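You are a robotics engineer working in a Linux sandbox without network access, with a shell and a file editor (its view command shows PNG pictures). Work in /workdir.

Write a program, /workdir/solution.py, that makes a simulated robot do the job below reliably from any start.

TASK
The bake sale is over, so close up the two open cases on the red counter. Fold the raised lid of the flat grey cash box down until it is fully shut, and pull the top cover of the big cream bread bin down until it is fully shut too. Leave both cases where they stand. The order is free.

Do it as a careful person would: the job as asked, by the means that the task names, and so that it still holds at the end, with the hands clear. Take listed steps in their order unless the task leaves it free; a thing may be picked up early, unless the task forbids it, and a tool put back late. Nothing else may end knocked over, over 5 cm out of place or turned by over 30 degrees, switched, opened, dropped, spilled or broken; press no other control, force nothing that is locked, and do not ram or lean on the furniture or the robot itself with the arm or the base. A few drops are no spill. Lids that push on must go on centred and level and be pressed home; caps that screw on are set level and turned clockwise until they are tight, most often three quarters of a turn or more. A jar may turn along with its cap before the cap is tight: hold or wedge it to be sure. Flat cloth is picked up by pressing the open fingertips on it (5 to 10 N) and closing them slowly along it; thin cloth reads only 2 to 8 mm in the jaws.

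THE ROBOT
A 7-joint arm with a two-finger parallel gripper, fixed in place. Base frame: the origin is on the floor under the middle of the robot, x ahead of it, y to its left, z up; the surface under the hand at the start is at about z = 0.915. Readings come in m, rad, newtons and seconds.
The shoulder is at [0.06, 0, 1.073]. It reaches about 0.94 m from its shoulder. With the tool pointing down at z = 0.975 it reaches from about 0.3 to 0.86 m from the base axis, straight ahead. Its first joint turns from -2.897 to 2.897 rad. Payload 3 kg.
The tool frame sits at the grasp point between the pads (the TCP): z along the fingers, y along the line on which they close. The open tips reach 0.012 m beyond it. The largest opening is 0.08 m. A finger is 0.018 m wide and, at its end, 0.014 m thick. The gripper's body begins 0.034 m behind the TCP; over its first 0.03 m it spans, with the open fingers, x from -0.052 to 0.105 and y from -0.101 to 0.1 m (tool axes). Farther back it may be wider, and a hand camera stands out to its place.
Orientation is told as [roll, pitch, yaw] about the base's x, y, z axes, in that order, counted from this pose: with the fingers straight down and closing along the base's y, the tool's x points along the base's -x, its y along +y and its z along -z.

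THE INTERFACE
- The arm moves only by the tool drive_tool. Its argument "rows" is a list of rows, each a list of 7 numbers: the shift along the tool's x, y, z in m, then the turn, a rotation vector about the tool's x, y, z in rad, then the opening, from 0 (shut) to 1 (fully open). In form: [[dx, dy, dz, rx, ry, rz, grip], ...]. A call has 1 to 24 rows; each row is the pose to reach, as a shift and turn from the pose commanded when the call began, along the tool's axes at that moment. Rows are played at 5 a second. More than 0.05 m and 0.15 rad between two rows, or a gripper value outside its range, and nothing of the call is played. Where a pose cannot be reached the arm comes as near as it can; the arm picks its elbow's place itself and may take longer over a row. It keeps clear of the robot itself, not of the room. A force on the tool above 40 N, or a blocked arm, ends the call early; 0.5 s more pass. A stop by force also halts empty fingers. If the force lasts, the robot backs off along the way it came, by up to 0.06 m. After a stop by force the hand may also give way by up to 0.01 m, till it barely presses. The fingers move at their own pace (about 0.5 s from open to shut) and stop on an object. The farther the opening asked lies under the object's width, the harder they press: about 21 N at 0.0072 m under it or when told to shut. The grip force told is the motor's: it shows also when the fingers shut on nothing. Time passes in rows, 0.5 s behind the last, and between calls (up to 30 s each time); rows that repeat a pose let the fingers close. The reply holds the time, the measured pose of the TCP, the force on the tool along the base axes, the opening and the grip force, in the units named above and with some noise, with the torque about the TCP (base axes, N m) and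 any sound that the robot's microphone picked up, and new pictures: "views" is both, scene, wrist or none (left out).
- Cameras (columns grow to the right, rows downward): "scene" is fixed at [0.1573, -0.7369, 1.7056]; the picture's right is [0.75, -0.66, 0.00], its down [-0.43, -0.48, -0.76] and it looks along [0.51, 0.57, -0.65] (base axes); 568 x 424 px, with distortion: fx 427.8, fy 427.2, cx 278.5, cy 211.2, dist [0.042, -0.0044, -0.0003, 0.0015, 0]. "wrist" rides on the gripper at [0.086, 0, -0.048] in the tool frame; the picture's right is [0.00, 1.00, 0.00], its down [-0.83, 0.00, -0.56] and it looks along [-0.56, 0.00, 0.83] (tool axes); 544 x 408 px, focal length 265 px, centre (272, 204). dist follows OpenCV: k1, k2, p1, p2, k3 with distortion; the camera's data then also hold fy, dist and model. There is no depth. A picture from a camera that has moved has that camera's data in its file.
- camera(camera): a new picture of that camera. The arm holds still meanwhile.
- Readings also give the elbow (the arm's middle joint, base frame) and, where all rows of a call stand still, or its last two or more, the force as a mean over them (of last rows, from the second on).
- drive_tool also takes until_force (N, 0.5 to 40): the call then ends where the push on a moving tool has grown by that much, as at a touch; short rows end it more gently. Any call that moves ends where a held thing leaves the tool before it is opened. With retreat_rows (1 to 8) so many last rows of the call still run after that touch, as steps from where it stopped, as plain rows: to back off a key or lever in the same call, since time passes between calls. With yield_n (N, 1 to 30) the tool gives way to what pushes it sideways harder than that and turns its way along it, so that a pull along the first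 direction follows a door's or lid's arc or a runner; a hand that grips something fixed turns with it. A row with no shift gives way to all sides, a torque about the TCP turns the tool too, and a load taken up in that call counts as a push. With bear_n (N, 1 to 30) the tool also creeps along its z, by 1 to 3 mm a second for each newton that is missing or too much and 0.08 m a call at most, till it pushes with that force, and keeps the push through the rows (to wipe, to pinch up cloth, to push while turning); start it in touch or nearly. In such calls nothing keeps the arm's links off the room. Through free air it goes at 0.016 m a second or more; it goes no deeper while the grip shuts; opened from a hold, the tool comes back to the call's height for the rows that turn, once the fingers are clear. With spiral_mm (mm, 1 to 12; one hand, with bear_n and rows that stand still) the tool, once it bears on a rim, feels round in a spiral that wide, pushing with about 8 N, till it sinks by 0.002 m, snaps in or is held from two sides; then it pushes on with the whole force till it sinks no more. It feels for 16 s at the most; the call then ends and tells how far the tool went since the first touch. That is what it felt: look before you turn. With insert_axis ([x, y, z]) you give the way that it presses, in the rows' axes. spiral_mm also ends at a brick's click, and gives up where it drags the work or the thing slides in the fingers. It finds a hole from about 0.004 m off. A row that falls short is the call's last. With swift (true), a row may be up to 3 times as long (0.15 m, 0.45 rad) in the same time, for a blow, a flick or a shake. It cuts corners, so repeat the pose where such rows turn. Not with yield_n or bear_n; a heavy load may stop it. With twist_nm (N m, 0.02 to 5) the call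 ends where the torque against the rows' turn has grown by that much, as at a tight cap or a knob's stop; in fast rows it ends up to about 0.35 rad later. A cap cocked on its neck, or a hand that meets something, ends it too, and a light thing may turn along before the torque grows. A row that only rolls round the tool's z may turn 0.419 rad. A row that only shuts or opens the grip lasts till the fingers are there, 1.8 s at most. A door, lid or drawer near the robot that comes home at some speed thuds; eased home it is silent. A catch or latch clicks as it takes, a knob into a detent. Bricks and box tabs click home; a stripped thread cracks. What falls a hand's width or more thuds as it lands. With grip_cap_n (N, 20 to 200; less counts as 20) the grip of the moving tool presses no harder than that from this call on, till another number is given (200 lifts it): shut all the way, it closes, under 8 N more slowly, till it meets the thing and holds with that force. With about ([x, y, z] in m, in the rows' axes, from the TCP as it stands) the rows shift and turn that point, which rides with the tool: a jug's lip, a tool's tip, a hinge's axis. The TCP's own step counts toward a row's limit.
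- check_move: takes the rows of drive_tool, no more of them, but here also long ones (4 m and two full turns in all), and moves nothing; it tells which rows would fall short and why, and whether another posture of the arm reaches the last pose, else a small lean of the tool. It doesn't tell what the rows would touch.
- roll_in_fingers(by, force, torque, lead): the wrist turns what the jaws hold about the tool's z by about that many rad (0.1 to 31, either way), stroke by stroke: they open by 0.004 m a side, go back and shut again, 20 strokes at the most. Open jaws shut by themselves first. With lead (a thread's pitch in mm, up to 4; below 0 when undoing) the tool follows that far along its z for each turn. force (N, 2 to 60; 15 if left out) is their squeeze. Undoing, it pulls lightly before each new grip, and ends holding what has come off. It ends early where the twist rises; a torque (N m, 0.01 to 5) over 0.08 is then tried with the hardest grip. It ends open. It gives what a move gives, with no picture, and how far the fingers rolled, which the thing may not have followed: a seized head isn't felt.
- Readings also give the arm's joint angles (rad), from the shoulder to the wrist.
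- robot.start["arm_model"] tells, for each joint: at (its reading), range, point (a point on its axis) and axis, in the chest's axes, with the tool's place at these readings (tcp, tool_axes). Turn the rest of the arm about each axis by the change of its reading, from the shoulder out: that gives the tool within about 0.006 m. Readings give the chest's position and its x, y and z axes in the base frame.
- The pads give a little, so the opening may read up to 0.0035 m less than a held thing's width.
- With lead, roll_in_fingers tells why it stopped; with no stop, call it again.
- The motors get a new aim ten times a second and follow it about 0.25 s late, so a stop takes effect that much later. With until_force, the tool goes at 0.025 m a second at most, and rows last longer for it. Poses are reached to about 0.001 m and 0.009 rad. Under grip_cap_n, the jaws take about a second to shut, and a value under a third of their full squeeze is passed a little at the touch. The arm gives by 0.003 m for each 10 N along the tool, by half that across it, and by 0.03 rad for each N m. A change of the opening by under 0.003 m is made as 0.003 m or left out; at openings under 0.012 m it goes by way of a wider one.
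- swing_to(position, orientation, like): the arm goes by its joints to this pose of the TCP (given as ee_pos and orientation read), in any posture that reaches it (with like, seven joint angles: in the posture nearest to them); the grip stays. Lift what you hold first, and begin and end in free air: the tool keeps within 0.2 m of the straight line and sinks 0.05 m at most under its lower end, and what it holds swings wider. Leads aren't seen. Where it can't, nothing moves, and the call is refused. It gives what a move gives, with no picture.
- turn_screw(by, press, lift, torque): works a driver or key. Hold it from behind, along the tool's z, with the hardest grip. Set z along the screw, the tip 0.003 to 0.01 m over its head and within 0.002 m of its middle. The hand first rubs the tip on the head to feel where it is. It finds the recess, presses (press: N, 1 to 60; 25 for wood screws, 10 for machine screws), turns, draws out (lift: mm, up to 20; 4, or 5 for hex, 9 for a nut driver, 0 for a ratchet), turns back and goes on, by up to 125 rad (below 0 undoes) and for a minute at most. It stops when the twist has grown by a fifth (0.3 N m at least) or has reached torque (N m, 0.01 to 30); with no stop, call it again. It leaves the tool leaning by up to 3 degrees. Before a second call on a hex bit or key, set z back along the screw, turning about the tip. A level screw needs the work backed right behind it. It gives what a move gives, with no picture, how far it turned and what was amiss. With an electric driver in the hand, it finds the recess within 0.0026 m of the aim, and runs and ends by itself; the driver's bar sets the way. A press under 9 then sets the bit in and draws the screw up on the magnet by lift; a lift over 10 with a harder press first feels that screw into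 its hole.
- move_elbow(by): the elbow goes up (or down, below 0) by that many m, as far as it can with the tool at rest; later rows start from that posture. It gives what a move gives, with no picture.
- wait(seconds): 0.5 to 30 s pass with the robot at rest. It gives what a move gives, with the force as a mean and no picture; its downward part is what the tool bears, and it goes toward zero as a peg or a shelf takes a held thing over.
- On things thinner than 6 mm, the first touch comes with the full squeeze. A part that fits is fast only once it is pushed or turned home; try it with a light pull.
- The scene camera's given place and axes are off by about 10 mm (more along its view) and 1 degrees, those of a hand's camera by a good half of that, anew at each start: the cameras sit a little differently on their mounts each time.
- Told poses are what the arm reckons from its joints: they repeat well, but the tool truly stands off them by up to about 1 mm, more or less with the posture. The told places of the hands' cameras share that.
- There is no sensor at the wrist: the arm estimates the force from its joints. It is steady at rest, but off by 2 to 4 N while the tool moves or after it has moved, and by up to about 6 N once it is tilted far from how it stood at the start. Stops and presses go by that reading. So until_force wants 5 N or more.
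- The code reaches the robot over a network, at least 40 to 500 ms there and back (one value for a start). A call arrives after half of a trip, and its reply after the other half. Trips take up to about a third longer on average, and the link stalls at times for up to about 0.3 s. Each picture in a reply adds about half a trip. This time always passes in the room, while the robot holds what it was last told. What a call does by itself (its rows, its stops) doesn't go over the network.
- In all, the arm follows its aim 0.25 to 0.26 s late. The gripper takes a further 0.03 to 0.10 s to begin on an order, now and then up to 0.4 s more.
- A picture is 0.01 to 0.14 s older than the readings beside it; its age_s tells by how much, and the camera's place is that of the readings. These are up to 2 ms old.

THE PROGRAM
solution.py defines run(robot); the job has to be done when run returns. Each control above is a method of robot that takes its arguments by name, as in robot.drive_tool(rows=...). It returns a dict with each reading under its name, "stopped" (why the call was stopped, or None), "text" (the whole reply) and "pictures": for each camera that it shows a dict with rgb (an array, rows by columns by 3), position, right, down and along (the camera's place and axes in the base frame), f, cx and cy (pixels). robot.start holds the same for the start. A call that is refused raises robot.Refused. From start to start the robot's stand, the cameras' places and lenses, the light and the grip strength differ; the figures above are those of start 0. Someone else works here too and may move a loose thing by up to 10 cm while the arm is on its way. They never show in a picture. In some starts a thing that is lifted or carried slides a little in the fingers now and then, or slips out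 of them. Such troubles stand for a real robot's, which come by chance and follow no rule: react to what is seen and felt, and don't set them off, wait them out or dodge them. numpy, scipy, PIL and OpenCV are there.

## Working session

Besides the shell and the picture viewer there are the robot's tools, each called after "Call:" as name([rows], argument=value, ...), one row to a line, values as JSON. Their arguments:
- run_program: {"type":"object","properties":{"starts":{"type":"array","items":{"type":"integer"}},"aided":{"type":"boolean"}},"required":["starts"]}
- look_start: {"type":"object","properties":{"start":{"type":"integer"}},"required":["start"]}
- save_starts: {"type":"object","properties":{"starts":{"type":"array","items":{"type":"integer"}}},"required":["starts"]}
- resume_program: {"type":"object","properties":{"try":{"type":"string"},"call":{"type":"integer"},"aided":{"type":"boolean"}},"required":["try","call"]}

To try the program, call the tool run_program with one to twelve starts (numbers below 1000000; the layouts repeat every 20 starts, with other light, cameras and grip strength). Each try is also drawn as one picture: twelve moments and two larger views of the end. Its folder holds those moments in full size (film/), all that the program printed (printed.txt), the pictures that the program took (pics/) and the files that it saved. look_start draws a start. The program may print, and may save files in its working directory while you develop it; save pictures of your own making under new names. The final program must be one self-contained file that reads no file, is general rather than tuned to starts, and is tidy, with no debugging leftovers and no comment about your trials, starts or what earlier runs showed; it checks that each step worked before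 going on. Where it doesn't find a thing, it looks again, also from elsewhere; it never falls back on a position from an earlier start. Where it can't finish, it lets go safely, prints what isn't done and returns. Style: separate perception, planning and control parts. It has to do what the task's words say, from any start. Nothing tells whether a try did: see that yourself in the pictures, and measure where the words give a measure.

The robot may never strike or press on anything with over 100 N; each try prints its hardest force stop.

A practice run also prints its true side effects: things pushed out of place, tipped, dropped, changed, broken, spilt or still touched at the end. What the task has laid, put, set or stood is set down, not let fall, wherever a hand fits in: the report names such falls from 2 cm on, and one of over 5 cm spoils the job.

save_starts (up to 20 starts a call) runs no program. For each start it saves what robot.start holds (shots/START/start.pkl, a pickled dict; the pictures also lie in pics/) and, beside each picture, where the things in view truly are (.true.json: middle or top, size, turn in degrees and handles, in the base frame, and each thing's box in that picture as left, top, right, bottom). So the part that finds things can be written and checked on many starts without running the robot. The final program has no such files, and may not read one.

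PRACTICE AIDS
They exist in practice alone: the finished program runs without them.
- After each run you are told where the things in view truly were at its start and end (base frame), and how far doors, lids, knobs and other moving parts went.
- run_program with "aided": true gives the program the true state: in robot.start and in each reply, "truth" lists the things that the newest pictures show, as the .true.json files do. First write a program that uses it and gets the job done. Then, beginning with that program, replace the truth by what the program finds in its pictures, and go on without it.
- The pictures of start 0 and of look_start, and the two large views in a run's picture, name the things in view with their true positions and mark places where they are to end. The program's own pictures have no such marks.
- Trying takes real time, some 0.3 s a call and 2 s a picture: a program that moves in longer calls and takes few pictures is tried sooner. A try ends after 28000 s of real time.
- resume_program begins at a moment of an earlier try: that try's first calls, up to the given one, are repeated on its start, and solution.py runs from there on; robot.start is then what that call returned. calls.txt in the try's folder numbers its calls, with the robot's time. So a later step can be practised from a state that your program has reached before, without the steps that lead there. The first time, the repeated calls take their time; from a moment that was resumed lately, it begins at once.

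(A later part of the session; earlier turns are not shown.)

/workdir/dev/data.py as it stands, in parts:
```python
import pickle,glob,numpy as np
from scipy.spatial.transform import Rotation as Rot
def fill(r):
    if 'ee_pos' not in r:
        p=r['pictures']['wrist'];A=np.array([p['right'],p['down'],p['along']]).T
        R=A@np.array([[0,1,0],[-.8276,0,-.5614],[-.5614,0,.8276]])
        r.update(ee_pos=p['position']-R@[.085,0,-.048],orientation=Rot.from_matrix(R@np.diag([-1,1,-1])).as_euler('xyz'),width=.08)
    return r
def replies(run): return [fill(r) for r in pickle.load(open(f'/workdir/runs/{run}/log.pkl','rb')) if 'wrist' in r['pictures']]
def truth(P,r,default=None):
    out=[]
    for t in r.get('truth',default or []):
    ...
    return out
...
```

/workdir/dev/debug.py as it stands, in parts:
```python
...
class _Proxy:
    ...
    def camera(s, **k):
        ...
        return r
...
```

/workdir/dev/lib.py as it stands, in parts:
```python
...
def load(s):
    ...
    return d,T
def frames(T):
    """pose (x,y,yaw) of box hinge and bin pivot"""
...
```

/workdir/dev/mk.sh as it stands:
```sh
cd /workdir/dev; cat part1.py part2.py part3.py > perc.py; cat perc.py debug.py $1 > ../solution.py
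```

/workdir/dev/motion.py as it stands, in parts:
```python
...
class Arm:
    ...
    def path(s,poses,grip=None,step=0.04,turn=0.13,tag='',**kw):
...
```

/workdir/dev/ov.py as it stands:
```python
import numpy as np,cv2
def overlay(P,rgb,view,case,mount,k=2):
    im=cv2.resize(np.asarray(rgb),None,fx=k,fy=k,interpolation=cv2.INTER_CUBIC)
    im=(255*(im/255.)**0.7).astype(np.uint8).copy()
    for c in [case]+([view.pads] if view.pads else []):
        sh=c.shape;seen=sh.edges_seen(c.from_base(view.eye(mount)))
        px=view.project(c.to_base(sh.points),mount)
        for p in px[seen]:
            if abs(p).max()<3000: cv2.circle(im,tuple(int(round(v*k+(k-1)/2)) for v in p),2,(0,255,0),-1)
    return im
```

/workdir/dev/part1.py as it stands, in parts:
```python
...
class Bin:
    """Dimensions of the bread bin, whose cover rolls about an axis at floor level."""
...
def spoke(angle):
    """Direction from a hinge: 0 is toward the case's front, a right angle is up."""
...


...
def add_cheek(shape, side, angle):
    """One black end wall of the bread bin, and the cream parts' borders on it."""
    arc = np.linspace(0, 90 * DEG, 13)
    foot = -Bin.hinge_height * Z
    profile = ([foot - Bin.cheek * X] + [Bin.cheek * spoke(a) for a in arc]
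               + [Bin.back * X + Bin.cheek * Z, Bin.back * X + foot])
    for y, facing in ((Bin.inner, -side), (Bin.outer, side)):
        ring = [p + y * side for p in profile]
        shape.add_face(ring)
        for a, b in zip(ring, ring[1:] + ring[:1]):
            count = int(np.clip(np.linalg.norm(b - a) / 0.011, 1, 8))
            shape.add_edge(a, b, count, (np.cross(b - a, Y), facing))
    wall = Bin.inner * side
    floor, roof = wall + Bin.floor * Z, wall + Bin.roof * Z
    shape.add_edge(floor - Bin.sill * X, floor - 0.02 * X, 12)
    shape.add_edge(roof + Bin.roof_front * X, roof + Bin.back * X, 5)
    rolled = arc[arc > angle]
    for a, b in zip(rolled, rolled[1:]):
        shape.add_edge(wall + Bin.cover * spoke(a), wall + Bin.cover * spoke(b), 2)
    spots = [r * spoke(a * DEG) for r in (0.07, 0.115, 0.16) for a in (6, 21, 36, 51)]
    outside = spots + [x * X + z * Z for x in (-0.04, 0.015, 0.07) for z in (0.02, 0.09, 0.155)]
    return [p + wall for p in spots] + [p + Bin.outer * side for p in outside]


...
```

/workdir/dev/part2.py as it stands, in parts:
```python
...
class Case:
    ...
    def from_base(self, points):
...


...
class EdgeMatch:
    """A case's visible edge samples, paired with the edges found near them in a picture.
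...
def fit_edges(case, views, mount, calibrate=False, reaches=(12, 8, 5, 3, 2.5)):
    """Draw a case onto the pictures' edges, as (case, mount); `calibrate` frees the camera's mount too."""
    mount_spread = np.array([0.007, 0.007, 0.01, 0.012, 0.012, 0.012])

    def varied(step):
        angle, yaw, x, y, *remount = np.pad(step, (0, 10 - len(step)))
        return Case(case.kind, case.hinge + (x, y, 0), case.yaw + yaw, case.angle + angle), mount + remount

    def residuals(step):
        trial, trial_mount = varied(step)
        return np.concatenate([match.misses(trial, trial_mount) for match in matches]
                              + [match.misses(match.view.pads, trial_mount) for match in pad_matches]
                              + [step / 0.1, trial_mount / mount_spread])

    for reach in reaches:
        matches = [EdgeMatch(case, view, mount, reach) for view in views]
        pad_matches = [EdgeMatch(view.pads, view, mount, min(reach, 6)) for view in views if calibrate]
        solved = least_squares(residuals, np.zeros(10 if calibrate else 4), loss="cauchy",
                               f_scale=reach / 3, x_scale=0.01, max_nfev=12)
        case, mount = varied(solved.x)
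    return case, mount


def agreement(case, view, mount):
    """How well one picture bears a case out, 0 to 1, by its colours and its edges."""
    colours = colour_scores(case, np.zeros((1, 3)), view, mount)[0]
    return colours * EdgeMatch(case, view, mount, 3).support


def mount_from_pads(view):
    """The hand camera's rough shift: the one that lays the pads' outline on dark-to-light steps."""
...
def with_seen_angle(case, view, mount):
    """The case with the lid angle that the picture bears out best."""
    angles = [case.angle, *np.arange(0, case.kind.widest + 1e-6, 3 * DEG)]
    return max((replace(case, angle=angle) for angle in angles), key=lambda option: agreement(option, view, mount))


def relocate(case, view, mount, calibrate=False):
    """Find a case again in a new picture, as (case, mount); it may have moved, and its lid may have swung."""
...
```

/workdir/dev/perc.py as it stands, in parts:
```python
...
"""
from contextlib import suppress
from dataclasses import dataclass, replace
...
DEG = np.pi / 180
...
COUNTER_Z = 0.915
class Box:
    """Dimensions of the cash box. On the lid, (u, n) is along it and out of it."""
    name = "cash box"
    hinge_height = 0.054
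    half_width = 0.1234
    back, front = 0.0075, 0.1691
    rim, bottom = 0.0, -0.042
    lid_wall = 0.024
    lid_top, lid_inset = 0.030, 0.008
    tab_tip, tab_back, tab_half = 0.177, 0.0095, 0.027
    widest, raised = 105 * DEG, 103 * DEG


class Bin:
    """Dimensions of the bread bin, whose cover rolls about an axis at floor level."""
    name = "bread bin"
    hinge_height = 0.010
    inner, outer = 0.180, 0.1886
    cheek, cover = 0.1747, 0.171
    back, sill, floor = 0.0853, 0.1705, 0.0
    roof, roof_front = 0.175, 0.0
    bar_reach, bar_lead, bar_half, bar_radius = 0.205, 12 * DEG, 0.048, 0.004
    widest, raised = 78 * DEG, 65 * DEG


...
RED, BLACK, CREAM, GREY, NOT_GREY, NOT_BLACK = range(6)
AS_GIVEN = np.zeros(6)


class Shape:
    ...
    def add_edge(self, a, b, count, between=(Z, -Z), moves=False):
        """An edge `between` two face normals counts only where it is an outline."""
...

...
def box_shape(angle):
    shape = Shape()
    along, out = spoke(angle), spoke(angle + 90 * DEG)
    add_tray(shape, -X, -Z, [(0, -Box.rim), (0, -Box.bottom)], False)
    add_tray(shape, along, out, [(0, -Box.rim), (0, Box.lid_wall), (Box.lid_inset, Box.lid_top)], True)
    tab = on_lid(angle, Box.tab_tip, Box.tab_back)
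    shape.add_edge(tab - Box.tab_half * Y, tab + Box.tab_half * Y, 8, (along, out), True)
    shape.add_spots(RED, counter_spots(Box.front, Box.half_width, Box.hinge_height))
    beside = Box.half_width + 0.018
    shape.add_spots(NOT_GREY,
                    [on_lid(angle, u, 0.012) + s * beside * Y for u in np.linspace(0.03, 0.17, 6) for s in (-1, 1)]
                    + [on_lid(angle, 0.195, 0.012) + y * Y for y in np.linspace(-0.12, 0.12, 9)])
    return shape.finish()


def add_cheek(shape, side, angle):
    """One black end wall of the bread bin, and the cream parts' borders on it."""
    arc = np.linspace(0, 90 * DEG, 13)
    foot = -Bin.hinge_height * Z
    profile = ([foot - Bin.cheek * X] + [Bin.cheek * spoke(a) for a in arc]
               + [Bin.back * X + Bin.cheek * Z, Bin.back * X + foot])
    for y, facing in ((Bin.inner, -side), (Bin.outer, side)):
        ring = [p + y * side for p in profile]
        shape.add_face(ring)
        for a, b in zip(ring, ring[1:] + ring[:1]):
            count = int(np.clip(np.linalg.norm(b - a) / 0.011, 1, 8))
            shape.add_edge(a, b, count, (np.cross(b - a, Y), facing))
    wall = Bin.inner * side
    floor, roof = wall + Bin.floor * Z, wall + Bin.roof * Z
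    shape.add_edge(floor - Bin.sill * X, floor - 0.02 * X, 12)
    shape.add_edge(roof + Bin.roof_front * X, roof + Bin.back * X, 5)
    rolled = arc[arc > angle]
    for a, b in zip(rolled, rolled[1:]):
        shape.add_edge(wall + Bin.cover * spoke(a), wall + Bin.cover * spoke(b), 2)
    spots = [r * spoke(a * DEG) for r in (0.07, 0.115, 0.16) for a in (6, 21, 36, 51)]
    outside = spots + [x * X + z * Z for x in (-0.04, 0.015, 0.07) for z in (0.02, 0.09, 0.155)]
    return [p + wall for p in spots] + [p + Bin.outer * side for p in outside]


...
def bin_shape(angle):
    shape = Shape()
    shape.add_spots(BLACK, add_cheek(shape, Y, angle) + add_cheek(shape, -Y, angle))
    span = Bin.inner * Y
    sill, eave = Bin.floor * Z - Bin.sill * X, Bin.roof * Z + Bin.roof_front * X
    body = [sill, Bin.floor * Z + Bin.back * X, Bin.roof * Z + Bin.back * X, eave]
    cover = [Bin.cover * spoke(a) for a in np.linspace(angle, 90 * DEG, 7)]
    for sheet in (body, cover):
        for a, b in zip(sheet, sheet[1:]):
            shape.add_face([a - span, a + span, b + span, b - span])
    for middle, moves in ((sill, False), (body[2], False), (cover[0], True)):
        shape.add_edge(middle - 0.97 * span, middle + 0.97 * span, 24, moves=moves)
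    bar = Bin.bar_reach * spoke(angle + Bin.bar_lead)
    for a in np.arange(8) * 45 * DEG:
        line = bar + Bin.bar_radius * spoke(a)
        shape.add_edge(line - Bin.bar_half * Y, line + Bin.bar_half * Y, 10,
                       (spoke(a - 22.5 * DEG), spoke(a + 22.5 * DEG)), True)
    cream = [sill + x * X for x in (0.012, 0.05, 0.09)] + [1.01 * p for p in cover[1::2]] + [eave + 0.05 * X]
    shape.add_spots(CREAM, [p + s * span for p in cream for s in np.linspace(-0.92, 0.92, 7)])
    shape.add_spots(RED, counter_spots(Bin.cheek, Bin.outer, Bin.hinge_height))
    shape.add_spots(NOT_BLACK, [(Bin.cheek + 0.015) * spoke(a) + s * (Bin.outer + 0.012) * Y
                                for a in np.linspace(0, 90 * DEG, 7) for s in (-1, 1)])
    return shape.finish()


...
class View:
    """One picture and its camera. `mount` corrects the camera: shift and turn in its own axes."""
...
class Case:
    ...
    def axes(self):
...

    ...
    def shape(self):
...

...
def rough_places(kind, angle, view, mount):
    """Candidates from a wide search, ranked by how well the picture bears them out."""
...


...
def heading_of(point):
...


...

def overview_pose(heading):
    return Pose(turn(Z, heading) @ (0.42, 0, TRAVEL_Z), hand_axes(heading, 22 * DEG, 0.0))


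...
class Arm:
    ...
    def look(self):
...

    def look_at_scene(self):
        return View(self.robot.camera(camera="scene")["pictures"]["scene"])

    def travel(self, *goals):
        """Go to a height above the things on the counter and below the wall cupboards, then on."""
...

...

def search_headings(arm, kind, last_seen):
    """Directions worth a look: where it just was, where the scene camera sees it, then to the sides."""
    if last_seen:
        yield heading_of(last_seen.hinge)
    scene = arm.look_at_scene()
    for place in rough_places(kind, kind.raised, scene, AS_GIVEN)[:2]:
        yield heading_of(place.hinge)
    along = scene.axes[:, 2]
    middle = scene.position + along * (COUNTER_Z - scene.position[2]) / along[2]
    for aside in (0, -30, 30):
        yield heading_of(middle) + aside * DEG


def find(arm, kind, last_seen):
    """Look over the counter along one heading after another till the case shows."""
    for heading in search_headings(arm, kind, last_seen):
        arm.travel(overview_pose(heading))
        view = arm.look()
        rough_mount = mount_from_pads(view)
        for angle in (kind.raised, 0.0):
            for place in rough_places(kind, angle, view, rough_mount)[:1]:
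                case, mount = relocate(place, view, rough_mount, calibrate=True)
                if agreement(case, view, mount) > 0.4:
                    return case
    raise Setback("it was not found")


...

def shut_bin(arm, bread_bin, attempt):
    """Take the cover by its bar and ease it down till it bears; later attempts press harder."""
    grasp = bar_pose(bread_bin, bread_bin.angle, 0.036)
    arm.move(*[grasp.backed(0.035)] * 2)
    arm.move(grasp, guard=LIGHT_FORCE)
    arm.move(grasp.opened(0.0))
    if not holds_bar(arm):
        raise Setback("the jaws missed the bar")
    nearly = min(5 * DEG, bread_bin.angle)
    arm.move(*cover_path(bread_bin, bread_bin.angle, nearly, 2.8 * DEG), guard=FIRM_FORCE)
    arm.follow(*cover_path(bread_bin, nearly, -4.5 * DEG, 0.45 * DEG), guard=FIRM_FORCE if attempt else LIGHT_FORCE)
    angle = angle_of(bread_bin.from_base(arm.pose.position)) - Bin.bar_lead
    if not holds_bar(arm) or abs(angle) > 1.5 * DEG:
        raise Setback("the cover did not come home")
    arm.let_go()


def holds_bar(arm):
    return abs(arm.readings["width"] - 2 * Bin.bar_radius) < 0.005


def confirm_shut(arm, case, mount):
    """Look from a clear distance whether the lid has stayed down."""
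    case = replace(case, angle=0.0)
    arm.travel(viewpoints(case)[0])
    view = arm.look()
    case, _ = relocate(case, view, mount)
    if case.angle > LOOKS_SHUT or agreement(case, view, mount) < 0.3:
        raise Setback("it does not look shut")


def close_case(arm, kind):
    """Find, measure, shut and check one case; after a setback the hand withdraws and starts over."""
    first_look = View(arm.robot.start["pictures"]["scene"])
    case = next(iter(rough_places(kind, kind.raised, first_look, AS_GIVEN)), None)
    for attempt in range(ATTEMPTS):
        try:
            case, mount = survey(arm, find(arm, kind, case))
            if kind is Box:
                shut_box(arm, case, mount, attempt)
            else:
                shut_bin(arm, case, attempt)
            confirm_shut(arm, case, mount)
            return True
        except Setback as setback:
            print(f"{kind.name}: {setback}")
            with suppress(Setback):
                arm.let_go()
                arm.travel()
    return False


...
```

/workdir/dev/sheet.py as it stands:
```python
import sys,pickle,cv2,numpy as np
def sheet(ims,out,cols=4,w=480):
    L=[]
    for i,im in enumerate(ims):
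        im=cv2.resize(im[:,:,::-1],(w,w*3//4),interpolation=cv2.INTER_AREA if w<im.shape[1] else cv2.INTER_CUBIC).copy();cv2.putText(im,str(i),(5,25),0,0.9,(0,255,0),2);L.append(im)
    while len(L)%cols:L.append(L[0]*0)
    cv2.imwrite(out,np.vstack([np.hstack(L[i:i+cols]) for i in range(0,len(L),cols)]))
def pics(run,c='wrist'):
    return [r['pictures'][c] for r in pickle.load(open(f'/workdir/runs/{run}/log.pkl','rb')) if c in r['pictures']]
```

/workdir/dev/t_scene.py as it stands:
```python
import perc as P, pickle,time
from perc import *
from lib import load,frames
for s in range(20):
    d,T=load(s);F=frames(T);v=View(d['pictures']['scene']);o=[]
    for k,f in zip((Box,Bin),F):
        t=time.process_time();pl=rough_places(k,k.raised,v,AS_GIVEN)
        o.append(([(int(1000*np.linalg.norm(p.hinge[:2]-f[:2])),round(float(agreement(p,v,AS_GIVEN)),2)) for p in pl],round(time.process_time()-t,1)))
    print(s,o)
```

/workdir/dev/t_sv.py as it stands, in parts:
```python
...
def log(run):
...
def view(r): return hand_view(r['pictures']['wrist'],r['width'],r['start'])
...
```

View /tmp/a.png

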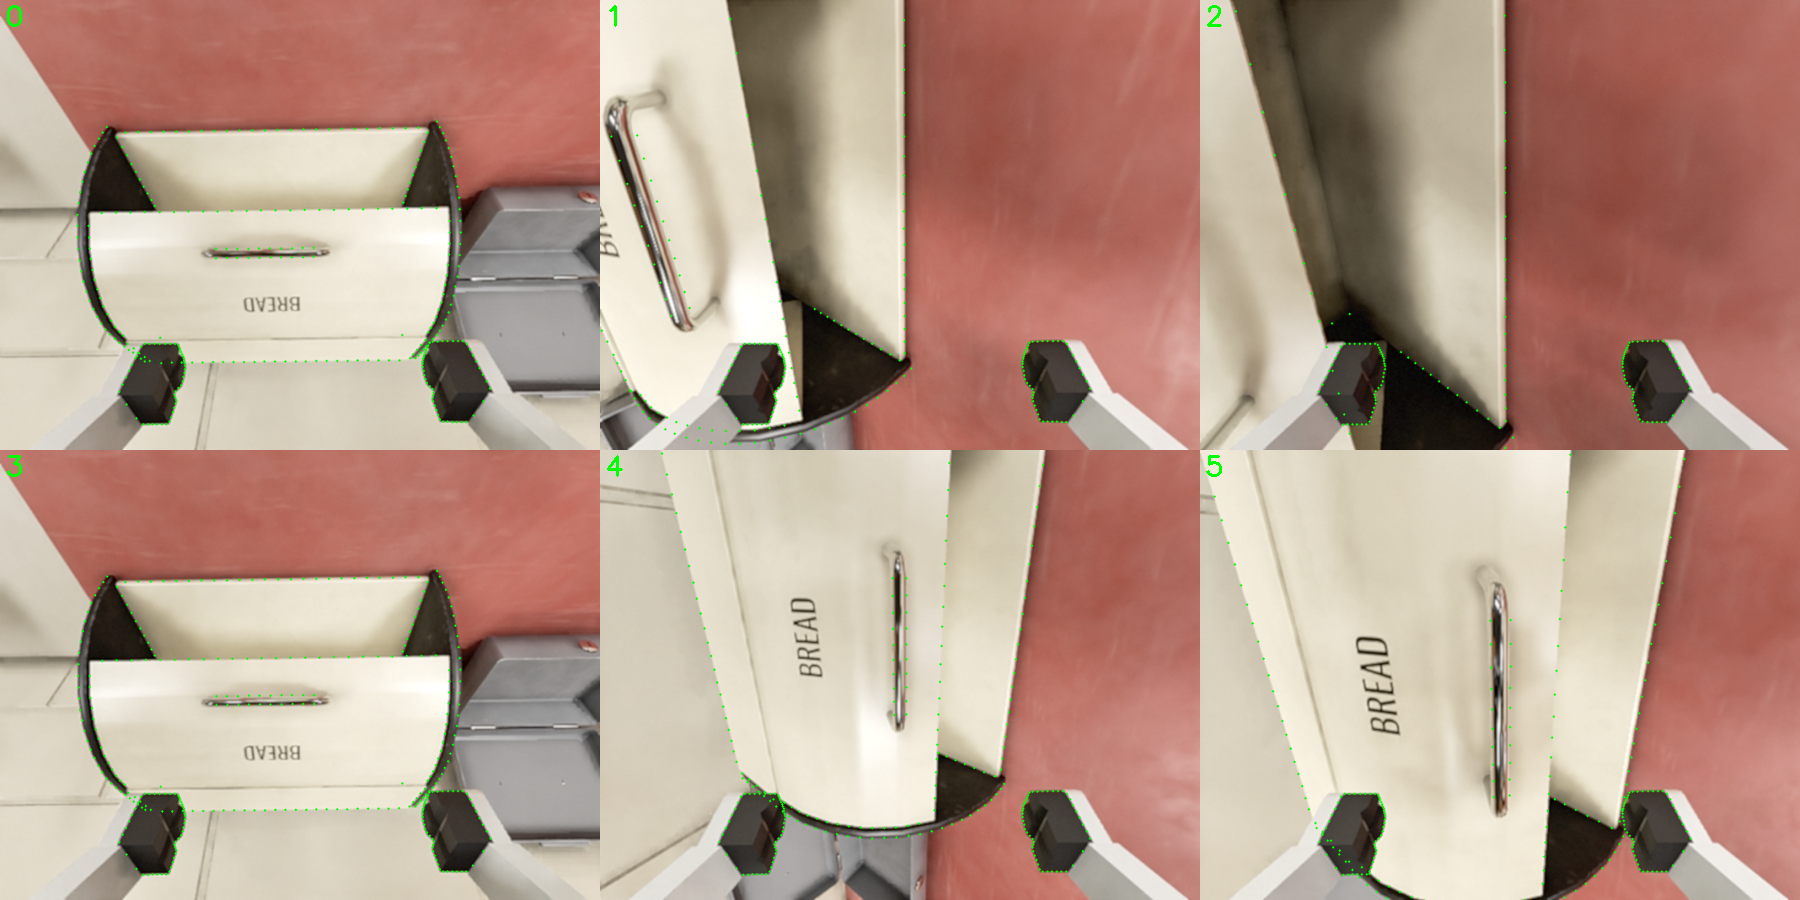

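```bash
cd /workdir/dev; export OMP_NUM_THREADS=1 OPENBLAS_NUM_THREADS=1; python3 - <<'E'
from t_sv import *
for i,r in enumerate(log('010_start2')):
    print(i,r.get('who'),[t.get('centre')[:2] for t in r.get('truth',[]) if t['name']=='dinner plate'],end='; ')
print()
s=open('part2.py').read()
s=s.replace("np.arange(0, case.kind.widest + 1e-6, 3 * DEG)]","np.arange(0, case.kind.widest + 1e-6, DEG)]").replace("return colours * EdgeMatch(case, view, mount, 3).support","return colours * EdgeMatch(case, view, mount, 4).support")
open('part2.py','w').write(s)
E
sh mk.sh; cat > t_rel.py <<'E'
from t_sv import *
import glob,os,collections
rng=np.random.default_rng(0);S=collections.defaultdict(list)
for run in sorted(os.path.basename(p) for p in glob.glob('../runs/00[78]*')+glob.glob('../runs/010*')):
    L=log(run)
    for i,r in enumerate(L):
        who=r.get('who')
        if 'wrist' not in r['pictures'] or not(who=='confirm_shut' or who=='survey' and L[i-1].get('who')=='find'): continue
        T=min(truth(P,r),key=lambda t:abs(t.from_base(np.array(r['ee_pos']))[1]));v=view(r)
        g=replace(T,hinge=T.hinge+(*rng.uniform(-.07,.07,2),0),yaw=T.yaw+rng.uniform(-.3,.3),angle=0.0 if T.angle>.1 else T.kind.raised)
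        t=time.process_time();c,m=relocate(g,v,mount_from_pads(v),True);t=time.process_time()-t
        e=(1000*np.linalg.norm(c.hinge-T.hinge),abs(c.angle-T.angle)/DEG,agreement(c,v,m),t)
        S[T.kind.name,round(T.angle/DEG/10)*10].append(e)
        if e[0]>6 or e[1]>2:print('BAD',run,i,T.kind.name,T.angle/DEG,c.angle/DEG,np.array(e))
for k,v in S.items():print(k,len(v),np.min(v,0),np.max(v,0))
E
python3 t_rel.py
```

```text
0 None []; 1 find [[0.269, 0.339]]; 2 survey [[0.269, 0.339]]; 3 survey [[0.266, 0.337]]; 4 find [[0.266, 0.337]]; 5 survey [[0.266, 0.337]]; 6 survey [[0.266, 0.337]]; 7 survey [[0.266, 0.337]]; 8 survey [[0.266, 0.337]]; 9 shut_box [[0.266, 0.337]]; 10 confirm_shut [[0.266, 0.337]]; 
BAD 007_start16 14 bread bin -0.0 0.32150359445562665 [9.06 0.32 0.44 0.64]
BAD 008_start1 12 bread bin -0.0 0.19740987763694495 [12.83  0.2   0.44  0.64]
BAD 008_start29 23 bread bin -0.0 3.31009969338425 [13.82  3.31  0.44  0.85]
BAD 008_start6 12 bread bin -0.0 10.388881600795495 [10.25 10.39  0.41  0.61]
BAD 010_start6 9 bread bin -0.0 -0.4479829653829602 [10.42  0.45  0.54  0.64]
('cash box', 100) 18 [0.46 0.14 0.65 0.6 ] [2.24 1.06 0.82 1.2 ]
('cash box', 0) 19 [0.62 0.01 0.61 0.6 ] [5.11 0.6  0.72 0.77]
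('bread bin', 60) 16 [1.21 0.01 0.69 0.6 ] [3.65 0.52 0.75 1.07]
('bread bin', 0) 16 [0.56 0.2  0.41 0.57] [13.82 10.39  0.67  0.85]
('bread bin', 30) 2 [1.7  0.25 0.72 0.61] [2.15 0.27 0.72 0.61]
```

```bash
cd /workdir/dev; export OMP_NUM_THREADS=1 OPENBLAS_NUM_THREADS=1; python3 - <<'E'
s=open('part1.py').read()
s=s.replace('''    return [p + wall for p in spots] + [p + Bin.outer * side for p in outside]''','''    rim = [Bin.cheek * spoke(a) + (Bin.inner + Bin.outer) / 2 * side for a in arc[1:-1]]
    return [p + wall for p in spots] + [p + Bin.outer * side for p in outside] + rim''')
s=s.replace('''    """One black end wall of the bread bin, and the cream parts' borders on it."""''','''    """One black end wall of the bread bin and the cream parts' borders on it; gives spots on that wall."""''')
open('part1.py','w').write(s)
E
sh mk.sh; python3 t_rel.py; python3 t_scene.py | sed -e 's/.*), (\[/[/' | cut -c1-40 | tr '\n' ' '
cat > t_find.py <<'E'
from t_sv import *
import glob,os,collections
S=collections.defaultdict(list)
for run in sorted(os.path.basename(p) for p in glob.glob('../runs/00[78]*')+glob.glob('../runs/010*')):
    L=log(run)
    for i,r in enumerate(L):
        if 'wrist' not in r['pictures'] or r.get('who')!='find': continue
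        v=view(r);m0=mount_from_pads(v)
        for kind in(Box,Bin):
            T=[t for q in L[i::-1] for t in truth(P,q) if t.kind is kind][0];res='none';a=0
            for angle in (kind.raised,0.0):
                for place in rough_places(kind,angle,v,m0)[:1]:
                    c,m=relocate(place,v,m0,True);a=agreement(c,v,m)
                    res='ok' if np.linalg.norm(c.hinge-T.hinge)<.04 else 'wrong'
                if a>.4:break
            aimed=abs(heading_of(T.hinge)-heading_of(r['ee_pos']))<.25
            S[kind.name,bool(aimed),res].append(round(float(a),2))
for k,v in sorted(S.items()):print(k,len(v),sorted(v)[:5],sorted(v)[-5:])
E
echo; python3 t_find.py
```

```text
('cash box', 100) 18 [0.46 0.14 0.65 0.58] [2.24 1.06 0.82 1.18]
('cash box', 0) 19 [0.62 0.01 0.61 0.59] [5.11 0.6  0.72 0.76]
('bread bin', 60) 16 [1.14 0.02 0.66 0.6 ] [3.65 0.52 0.73 1.08]
('bread bin', 0) 16 [0.39 0.17 0.59 0.58] [3.1  0.51 0.67 0.76]
('bread bin', 30) 2 [1.7  0.25 0.68 0.62] [2.14 0.27 0.69 0.71]
[(9, 0.59), (273, 0.09), (538, 0.07)], 0 [(15, 0.63), (552, 0.09), (144, 0.08)],  [(15, 0.49), (1195, 0.2)], 0.8)] [(25, 0.63), (1207, 0.18), (1758, 0.12)] [(5, 0.61), (458, 0.09), (562, 0.03)], 1 [(10, 0.51), (1511, 0.18), (617, 0.1)],  [(41, 0.63), (415, 0.16)], 0.8)] [(16, 0.7), (596, 0.12)], 0.6)] [(12, 0.58), (619, 0.18), (144, 0.1)], 0 [(1110, 0.2), (80, 0.1), (141, 0.09)], 0 [(17, 0.74), (229, 0.09)], 0.6)] [(2, 0.63), (627, 0.16)], 0.9)] [(16, 0.66), (176, 0.09)], 0.8)] [(13, 0.59), (1204, 0.17), (333, 0.09)], [(8, 0.57), (408, 0.16), (333, 0.07)], 0 [(14, 0.68), (138, 0.12), (804, 0.08)],  [(52, 0.59), (242, 0.24), (237, 0.09)],  [(24, 0.61), (169, 0.09)], 0.8)] [(8, 0.46), (184, 0.09)], 0.7)] [(10, 0.69), (668, 0.14), (142, 0.13)],  
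('bread bin', False, 'ok') 24 [0.48, 0.49, 0.49, 0.49, 0.49] [0.56, 0.57, 0.58, 0.59, 0.62]
('bread bin', True, 'ok') 18 [0.4, 0.58, 0.6, 0.61, 0.62] [0.64, 0.64, 0.64, 0.65, 0.65]
('cash box', False, 'ok') 18 [0.42, 0.47, 0.47, 0.49, 0.51] [0.66, 0.67, 0.67, 0.69, 0.69]
('cash box', True, 'ok') 24 [0.65, 0.65, 0.65, 0.66, 0.67] [0.83, 0.83, 0.83, 0.83, 0.83]
```

```bash
cd /workdir/dev; export OMP_NUM_THREADS=1 OPENBLAS_NUM_THREADS=1; cat > t_scene.py <<'E'
import perc as P, pickle,time,sys
from perc import *
from lib import load,frames
for s in (map(int,sys.argv[1:]) if sys.argv[1:] else range(20)):
    d,T=load(s);F=frames(T);v=View(d['pictures']['scene']);o=[]
    along=v.axes[:,2];mid=heading_of(v.position+along*(COUNTER_Z-v.position[2])/along[2])
    for k,f in zip((Box,Bin),F):
        pl=rough_places(k,k.raised,v,AS_GIVEN)
        A=[(np.linalg.norm(p.hinge[:2]-f[:2])<.15,round(float(agreement(p,v,AS_GIVEN)),2)) for p in pl]
        o+=[round((heading_of(f)-mid)/DEG),max([a for t,a in A if t]+[0]),max([a for t,a in A if not t]+[0]),'|']
    print(s,*o,'hand',round((heading_of(d['ee_pos'])-mid)/DEG),round(float(np.hypot(*d['ee_pos'][:2])),2),d['ee_pos'][2],np.round(d['orientation'],1))
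E
python3 t_scene.py; python3 -c "
from sheet import *
from lib import load
sheet([load(s)[0]['pictures']['scene']['rgb'] for s in (9,5,1,19)],'/tmp/a.png',2,568)"
```

```text
0 -4 0.73 0.21 | -33 0.59 0.09 | hand -38 0.46 1.3642 [0. 0. 0.]
1 7 0.67 0.26 | -24 0.63 0.09 | hand 14 0.49 1.2485 [0. 0. 0.]
2 -7 0.62 0 | -36 0.49 0.2 | hand -38 0.54 1.3366 [0. 0. 0.]
3 1 0.67 0 | -28 0.63 0.18 | hand -44 0.4 1.3669 [0. 0. 0.]
4 -13 0.27 0.28 | -44 0.61 0.09 | hand -53 0.53 1.2772 [ 0.  0. -0.]
5 -15 0.32 0.19 | -45 0.51 0.18 | hand -56 0.51 1.2902 [ 0. -0.  0.]
6 7 0.65 0.27 | -22 0.63 0.16 | hand -17 0.53 1.2874 [ 0.  0. -0.]
7 28 0.77 0.18 | -3 0.7 0.12 | hand -6 0.5 1.3747 [-0.  0.  0.]
8 -1 0.57 0.33 | -30 0.58 0.18 | hand -22 0.46 1.3148 [0. 0. 0.]
9 -3 0.69 0.27 | -32 0.1 0.2 | hand 23 0.42 1.2785 [0. 0. 0.]
10 39 0.68 0.16 | 9 0.74 0.09 | hand 7 0.48 1.3672 [0. 0. 0.]
11 -14 0.42 0.15 | -44 0.63 0.16 | hand 1 0.48 1.2768 [0. 0. 0.]
12 -13 0.49 0.13 | -42 0.66 0.09 | hand -6 0.44 1.3305 [0. 0. 0.]
13 4 0.69 0.28 | -27 0.59 0.17 | hand 9 0.39 1.249 [0. 0. 0.]
14 6 0.67 0.35 | -24 0.57 0.16 | hand -23 0.44 1.277 [-0.  0.  0.]
15 -6 0.67 0.39 | -37 0.68 0.08 | hand -28 0.43 1.2865 [0. 0. 0.]
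16 43 0.66 0.14 | 13 0.59 0.24 | hand -21 0.46 1.3509 [0. 0. 0.]
17 -2 0.34 0.19 | -32 0.61 0.09 | hand -44 0.51 1.308 [0. 0. 0.]
18 2 0.66 0 | -27 0.46 0.09 | hand -60 0.41 1.3003 [-0.  0.  0.]
19 0 0.63 0.35 | -30 0.69 0.14 | hand -12 0.49 1.2853 [0. 0. 0.]
```

View /tmp/a.png

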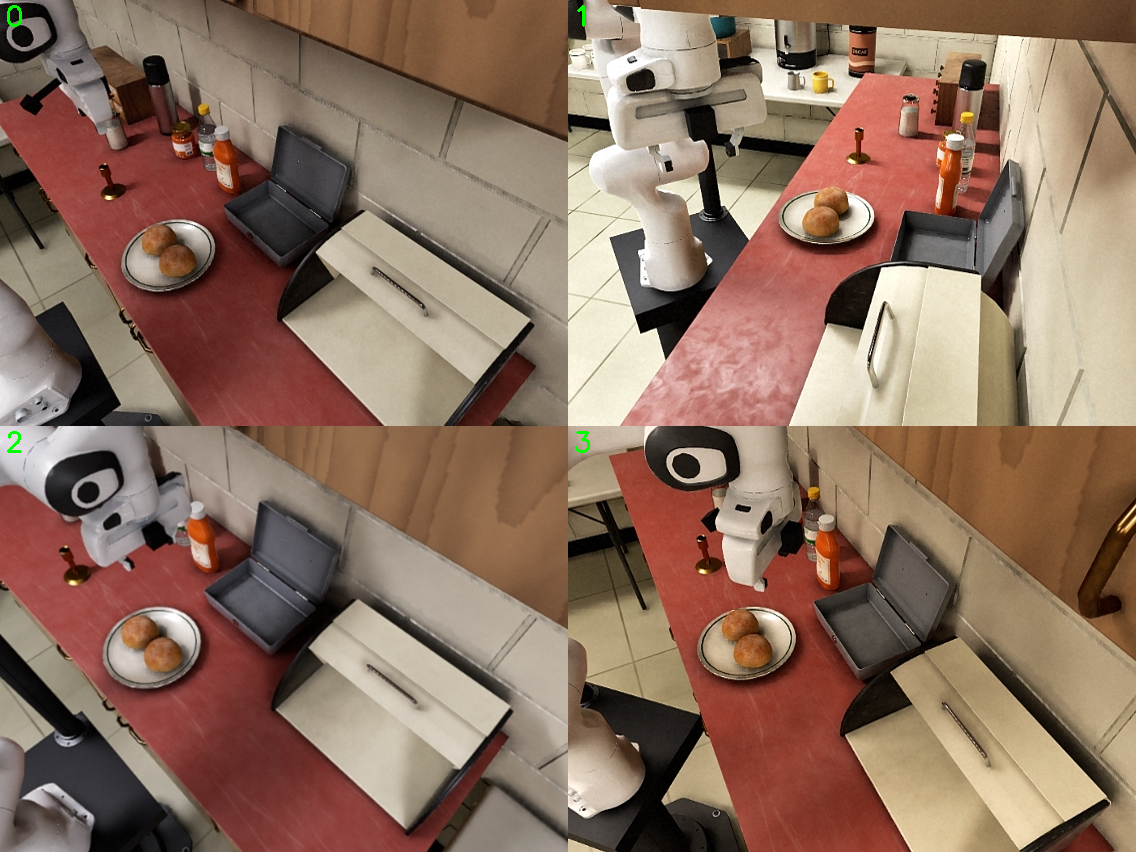

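```bash
cd /workdir/dev; export OMP_NUM_THREADS=1 OPENBLAS_NUM_THREADS=1; python3 - <<'E'
s=open('part3.py').read()
a=s.index('def search_headings');b=s.index('        view = arm.look()\n        rough_mount')
s=s[:a]+'''def find(arm, kind, headings):
    """Look along one heading after another till the case shows; used headings go to the back of the queue."""
    for heading in list(headings):
        headings.rotate(-1)
        arm.travel(overview_pose(heading))
'''+s[b:]
s=s.replace('''def overview_pose(heading):''','''def search_headings(kind, scene):
    """Directions worth a look: where the scene camera clearly sees the case, then across all that it shows."""
    seen = [place for place in rough_places(kind, kind.raised, scene, AS_GIVEN)
            if agreement(place, scene, AS_GIVEN) > CLEARLY_SEEN]
    along = scene.axes[:, 2]
    middle = heading_of(scene.position + along * (COUNTER_Z - scene.position[2]) / along[2])
    return deque([heading_of(place.hinge) for place in seen] + [middle + aside * DEG for aside in (0, -35, 35)])


def overview_pose(heading):''')
s=s.replace('''    def look_at_scene(self):
        return View(self.robot.camera(camera="scene")["pictures"]["scene"])

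''','')
s=s.replace('''    first_look = View(arm.robot.start["pictures"]["scene"])
    case = next(iter(rough_places(kind, kind.raised, first_look, AS_GIVEN)), None)
''','''    headings = search_headings(kind, View(arm.robot.start["pictures"]["scene"]))
''')
s=s.replace('''find(arm, kind, case))
''','''find(arm, kind, headings))
            headings.appendleft(heading_of(case.hinge))
''')
s=s.replace("if agreement(case, view, mount) > 0.4:","if agreement(case, view, mount) > CLEARLY_SEEN:").replace("agreement(case, view, mount) < 0.3:","agreement(case, view, mount) < CLEARLY_SEEN:")
a=s.index('def holds_bar');b=s.index('def confirm_shut');h=s[a:b];s=s[:a]+s[b:];s=s.replace('def shut_bin',h+'def shut_bin')
open('part3.py','w').write(s)
s=open('part1.py').read()
s=s.replace("from contextlib","from collections import deque\nfrom contextlib")
s=s.replace("AS_GIVEN = np.zeros(6)\n","AS_GIVEN = np.zeros(6)\nCLEARLY_SEEN = 0.4\n")
s=s.replace('''    rim, bottom = 0.0, -0.042
    lid_wall = 0.024
''','''    base_wall, lid_wall = 0.042, 0.024
''').replace("[(0, -Box.rim), (0, -Box.bottom)]","[(0, 0), (0, Box.base_wall)]").replace("[(0, -Box.rim), (0, Box.lid_wall)","[(0, 0), (0, Box.lid_wall)")
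s=s.replace('''    back, sill, floor = 0.0853, 0.1705, 0.0
    roof, roof_front = 0.175, 0.0
''','''    back, sill, roof = 0.0853, 0.1705, 0.175
''')
s=s.replace('''    floor, roof = wall + Bin.floor * Z, wall + Bin.roof * Z
    shape.add_edge(floor - Bin.sill * X, floor - 0.02 * X, 12)
    shape.add_edge(roof + Bin.roof_front * X, roof + Bin.back * X, 5)
''','''    shape.add_edge(wall - Bin.sill * X, wall - 0.02 * X, 12)
    shape.add_edge(wall + Bin.roof * Z, wall + Bin.roof * Z + Bin.back * X, 5)
''')
s=s.replace('''    sill, eave = Bin.floor * Z - Bin.sill * X, Bin.roof * Z + Bin.roof_front * X
    body = [sill, Bin.floor * Z + Bin.back * X, Bin.roof * Z + Bin.back * X, eave]
''','''    sill, eave = -Bin.sill * X, Bin.roof * Z
    body = [sill, Bin.back * X, eave + Bin.back * X, eave]
''')
s=s.replace('''    inner, outer = 0.180, 0.1886
    cheek, cover = 0.1747, 0.171
''','''    inner, outer = 0.180, 0.1886  # half widths, between and over the end walls
    cheek, cover = 0.1747, 0.171  # radii
''')
open('part1.py','w').write(s)
E
sh mk.sh; grep -n "Box.rim\|Box.bottom\|Bin.floor\|roof_front" perc.py; awk 'length>120' perc.py; python3 t_sv.py 008_start3; sed -n '/^# -* control/,$p' perc.py
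```

```text
8_3 cash [0.  0.3] tab [ 0.1  0.7 -0. ] [103.  102.9 102.9 102.9] [0.94 0.89 0.85 0.69] 1.6
8_3 brea [0.7 2.1] tab [-1.2  1.9 -0.4] [65.4 64.6 64.5] [0.94 0.89 0.69] 1.4
# --------------------------------------------------------------------- control

ATTEMPTS = 5
TOUCH_FORCE, LIGHT_FORCE, FIRM_FORCE = 6, 12, 28
LOOKS_SHUT = 3 * DEG


class Setback(Exception):
    """A step did not work out; the case is looked for afresh and tried again."""


class Arm:
    """Plays paths of base-frame poses and keeps the latest readings.

    Rows count from the commanded pose, `aim`. A stop leaves that pose uncertain
    until the hand is measured in free air again.
    """

    def __init__(self, robot):
        self.robot, self.readings, self.heard = robot, robot.start, ""
        self.aim = Pose(*tool_pose(robot.start), min(robot.start["width"], Hand.full_opening))
        self.aim_uncertain = False

    @property
    def pose(self):
        return Pose(*tool_pose(self.readings), self.aim.opening)

    def follow(self, *path, step=0.04, guard=None):
        """Go through the poses; False if a force, or the loss of a held thing, ended that early."""
        poses, self.heard = list(self.subdivided(path, step)), ""
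        options = {"until_force": guard} if guard else {}
        for first in range(0, len(poses), 24):
            batch = poses[first:first + 24]
            try:
                self.readings = self.robot.drive_tool(rows=[self.row(pose) for pose in batch], **options)
            except self.robot.Refused as refusal:
                raise Setback(f"a move was refused ({refusal})") from refusal
            self.heard += str(self.readings.get("heard", ""))
            self.aim = batch[-1]
            fell_short = "out of reach" in self.readings["text"]
            if self.readings["stopped"] or fell_short:
                self.aim, self.aim_uncertain = self.pose, True
                if fell_short:
                    raise Setback("a pose was out of reach")
                return False
        return True

    def move(self, *path, step=0.04, guard=None):
        if not self.follow(*path, step=step, guard=guard):
            raise Setback(f"a move ended early ({self.readings['stopped']})")

    def subdivided(self, path, step):
        for a, b in zip([self.aim, *path], path):
            rotation = Rotation.from_matrix(a.axes.T @ b.axes).as_rotvec()
            shift = b.position - a.position
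            count = int(max(np.linalg.norm(shift) / step, np.linalg.norm(rotation) / 0.13)) + 1
            for share in np.arange(1, count + 1) / count:
                yield Pose(a.position + share * shift, a.axes @ turn(rotation, share), b.opening)

    def row(self, pose):
        shift = (pose.position - self.aim.position) @ self.aim.axes
        rotation = Rotation.from_matrix(self.aim.axes.T @ pose.axes).as_rotvec()
        return [float(value) for value in (*shift, *rotation, pose.opening / Hand.full_opening)]

    def regain_aim(self):
        if self.aim_uncertain:
            self.aim, self.aim_uncertain = self.pose, False

    def look(self):
        self.regain_aim()
        picture = self.robot.camera(camera="wrist")["pictures"]["wrist"]
        return hand_view(picture, self.readings["width"], self.robot.start)

    def travel(self, *goals):
        """Go to a height above the things on the counter and below the wall cupboards, then on."""
        self.move(self.aim.shifted((TRAVEL_Z - self.aim.position[2]) * Z), *goals)

    def let_go(self):
        """Loosen the jaws and draw them back the way they point."""
        if self.aim.position[2] < TRAVEL_Z - 0.03:
            loose = self.aim.opened(max(self.aim.opening, 0.024))
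            self.follow(*[loose] * 4)
            self.follow(self.aim.backed(0.04), step=0.008)


def find(arm, kind, headings):
    """Look along one heading after another till the case shows; used headings go to the back of the queue."""
    for heading in list(headings):
        headings.rotate(-1)
        arm.travel(overview_pose(heading))
        view = arm.look()
        rough_mount = mount_from_pads(view)
        for angle in (kind.raised, 0.0):
            for place in rough_places(kind, angle, view, rough_mount)[:1]:
                case, mount = relocate(place, view, rough_mount, calibrate=True)
                if agreement(case, view, mount) > CLEARLY_SEEN:
                    return case
    raise Setback("it was not found")


def survey(arm, case):
    """Measure a case and the hand camera's mount from several places; the case has to stay put meanwhile."""
    arm.travel(viewpoints(case)[0])
    views = [arm.look()]
    case, mount = relocate(case, views[0], mount_from_pads(views[0]), calibrate=True)
    while all(EdgeMatch(case, view, mount, 5).support > 0.4 for view in views):
        if len(views) >= len(viewpoints(case)):
            return case, mount
        arm.move(viewpoints(case)[len(views)], step=0.03)
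        views.append(arm.look())
        case, mount = fit_edges(case, views, mount, calibrate=True)
    raise Setback("the pictures of it do not agree")


def seat_hook(arm, box, overhang):
    """Feel the far fingertip down behind the tab, shying from the wall if it brushes that; gives the touch."""
    goal = tab_corner(box) + overhang * X
    for _ in range(3):
        if (arm.follow(hook_pose(box, goal + 0.010 * Z), step=0.003, guard=TOUCH_FORCE)
                and arm.follow(hook_pose(box, goal - 0.012 * Z), step=0.002, guard=TOUCH_FORCE)):
            raise Setback("the finger missed the lid")
        touch = hook_tip(box, arm.pose)
        if touch[2] < goal[2] + 0.001:
            return touch
        goal[0] = np.clip(touch[0], goal[0] - 0.003, goal[0]) - 0.0015
        arm.move(*[hook_pose(box, goal + (-0.008, 0, 0.010))] * 2)
        arm.regain_aim()
    raise Setback("the finger did not get behind the lid's tab")


def press_lid(arm, box, force):
    """Press the lid home, and make sure that it bears at the height of a shut lid."""
    path = pressing_path(box)
    arm.move(path[0].shifted(0.04 * Z), path[0], step=0.025)
    arm.follow(*path, guard=force)
    height = box.from_base(arm.pose.position)[2] - Hand.tip - Box.lid_top
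    arm.move(arm.pose.shifted(0.05 * Z), step=0.02)
    if abs(height) > 0.004:
        raise Setback("the lid did not come home")


def shut_box(arm, box, mount, attempt):
    """Tip the lid forward, let it down and press it home; later attempts reach farther behind the tab."""
    latched = False
    if box.angle > CRADLED_ANGLE:
        touch = seat_hook(arm, box, overhang=0.004 + 0.0012 * min(attempt, 2))
        arm.move(*tipping_path(box, touch), step=0.007, guard=FIRM_FORCE)
        if lid_still_raised(box, arm.look(), mount):
            raise Setback("the lid slipped off the finger")
        arm.move(*lowering_path(box), step=0.01, guard=LIGHT_FORCE)
        latched = "click" in arm.heard
        arm.move(arm.aim.shifted(0.05 * Z), step=0.02)
        box = replace(box, angle=0.0)
    press_lid(arm, box, LIGHT_FORCE if latched else FIRM_FORCE)


def holds_bar(arm):
    return abs(arm.readings["width"] - 2 * Bin.bar_radius) < 0.005


def shut_bin(arm, bread_bin, attempt):
    """Take the cover by its bar and ease it down till it bears; later attempts press harder."""
    grasp = bar_pose(bread_bin, bread_bin.angle, 0.036)
    arm.move(*[grasp.backed(0.035)] * 2)
    arm.move(grasp, guard=LIGHT_FORCE)
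    arm.move(grasp.opened(0.0))
    if not holds_bar(arm):
        raise Setback("the jaws missed the bar")
    nearly = min(5 * DEG, bread_bin.angle)
    arm.move(*cover_path(bread_bin, bread_bin.angle, nearly, 2.8 * DEG), guard=FIRM_FORCE)
    arm.follow(*cover_path(bread_bin, nearly, -4.5 * DEG, 0.45 * DEG), guard=FIRM_FORCE if attempt else LIGHT_FORCE)
    angle = angle_of(bread_bin.from_base(arm.pose.position)) - Bin.bar_lead
    if not holds_bar(arm) or abs(angle) > 1.5 * DEG:
        raise Setback("the cover did not come home")
    arm.let_go()


def confirm_shut(arm, case, mount):
    """Look from a clear distance whether the lid has stayed down."""
    case = replace(case, angle=0.0)
    arm.travel(viewpoints(case)[0])
    view = arm.look()
    case, _ = relocate(case, view, mount)
    if case.angle > LOOKS_SHUT or agreement(case, view, mount) < CLEARLY_SEEN:
        raise Setback("it does not look shut")


def close_case(arm, kind):
    """Find, measure, shut and check one case; after a setback the hand withdraws and starts over."""
    headings = search_headings(kind, View(arm.robot.start["pictures"]["scene"]))
    for attempt in range(ATTEMPTS):
        try:
            case, mount = survey(arm, find(arm, kind, headings))
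            headings.appendleft(heading_of(case.hinge))
            if kind is Box:
                shut_box(arm, case, mount, attempt)
            else:
                shut_bin(arm, case, attempt)
            confirm_shut(arm, case, mount)
            return True
        except Setback as setback:
            print(f"{kind.name}: {setback}")
            with suppress(Setback):
                arm.let_go()
                arm.travel()
    return False


def run(robot):
    arm = Arm(robot)
    for kind in (Box, Bin):
        if close_case(arm, kind):
            print(f"The {kind.name} is shut.")
        else:
            print(f"NOT DONE: the {kind.name} is not known to be shut.")
```

```bash
cd /workdir && cp dev/perc.py solution.py && python3 -c "import solution" && grep -n "open(\|pickle\|truth" solution.py; wc -l solution.py
```

```text
858 solution.py
```

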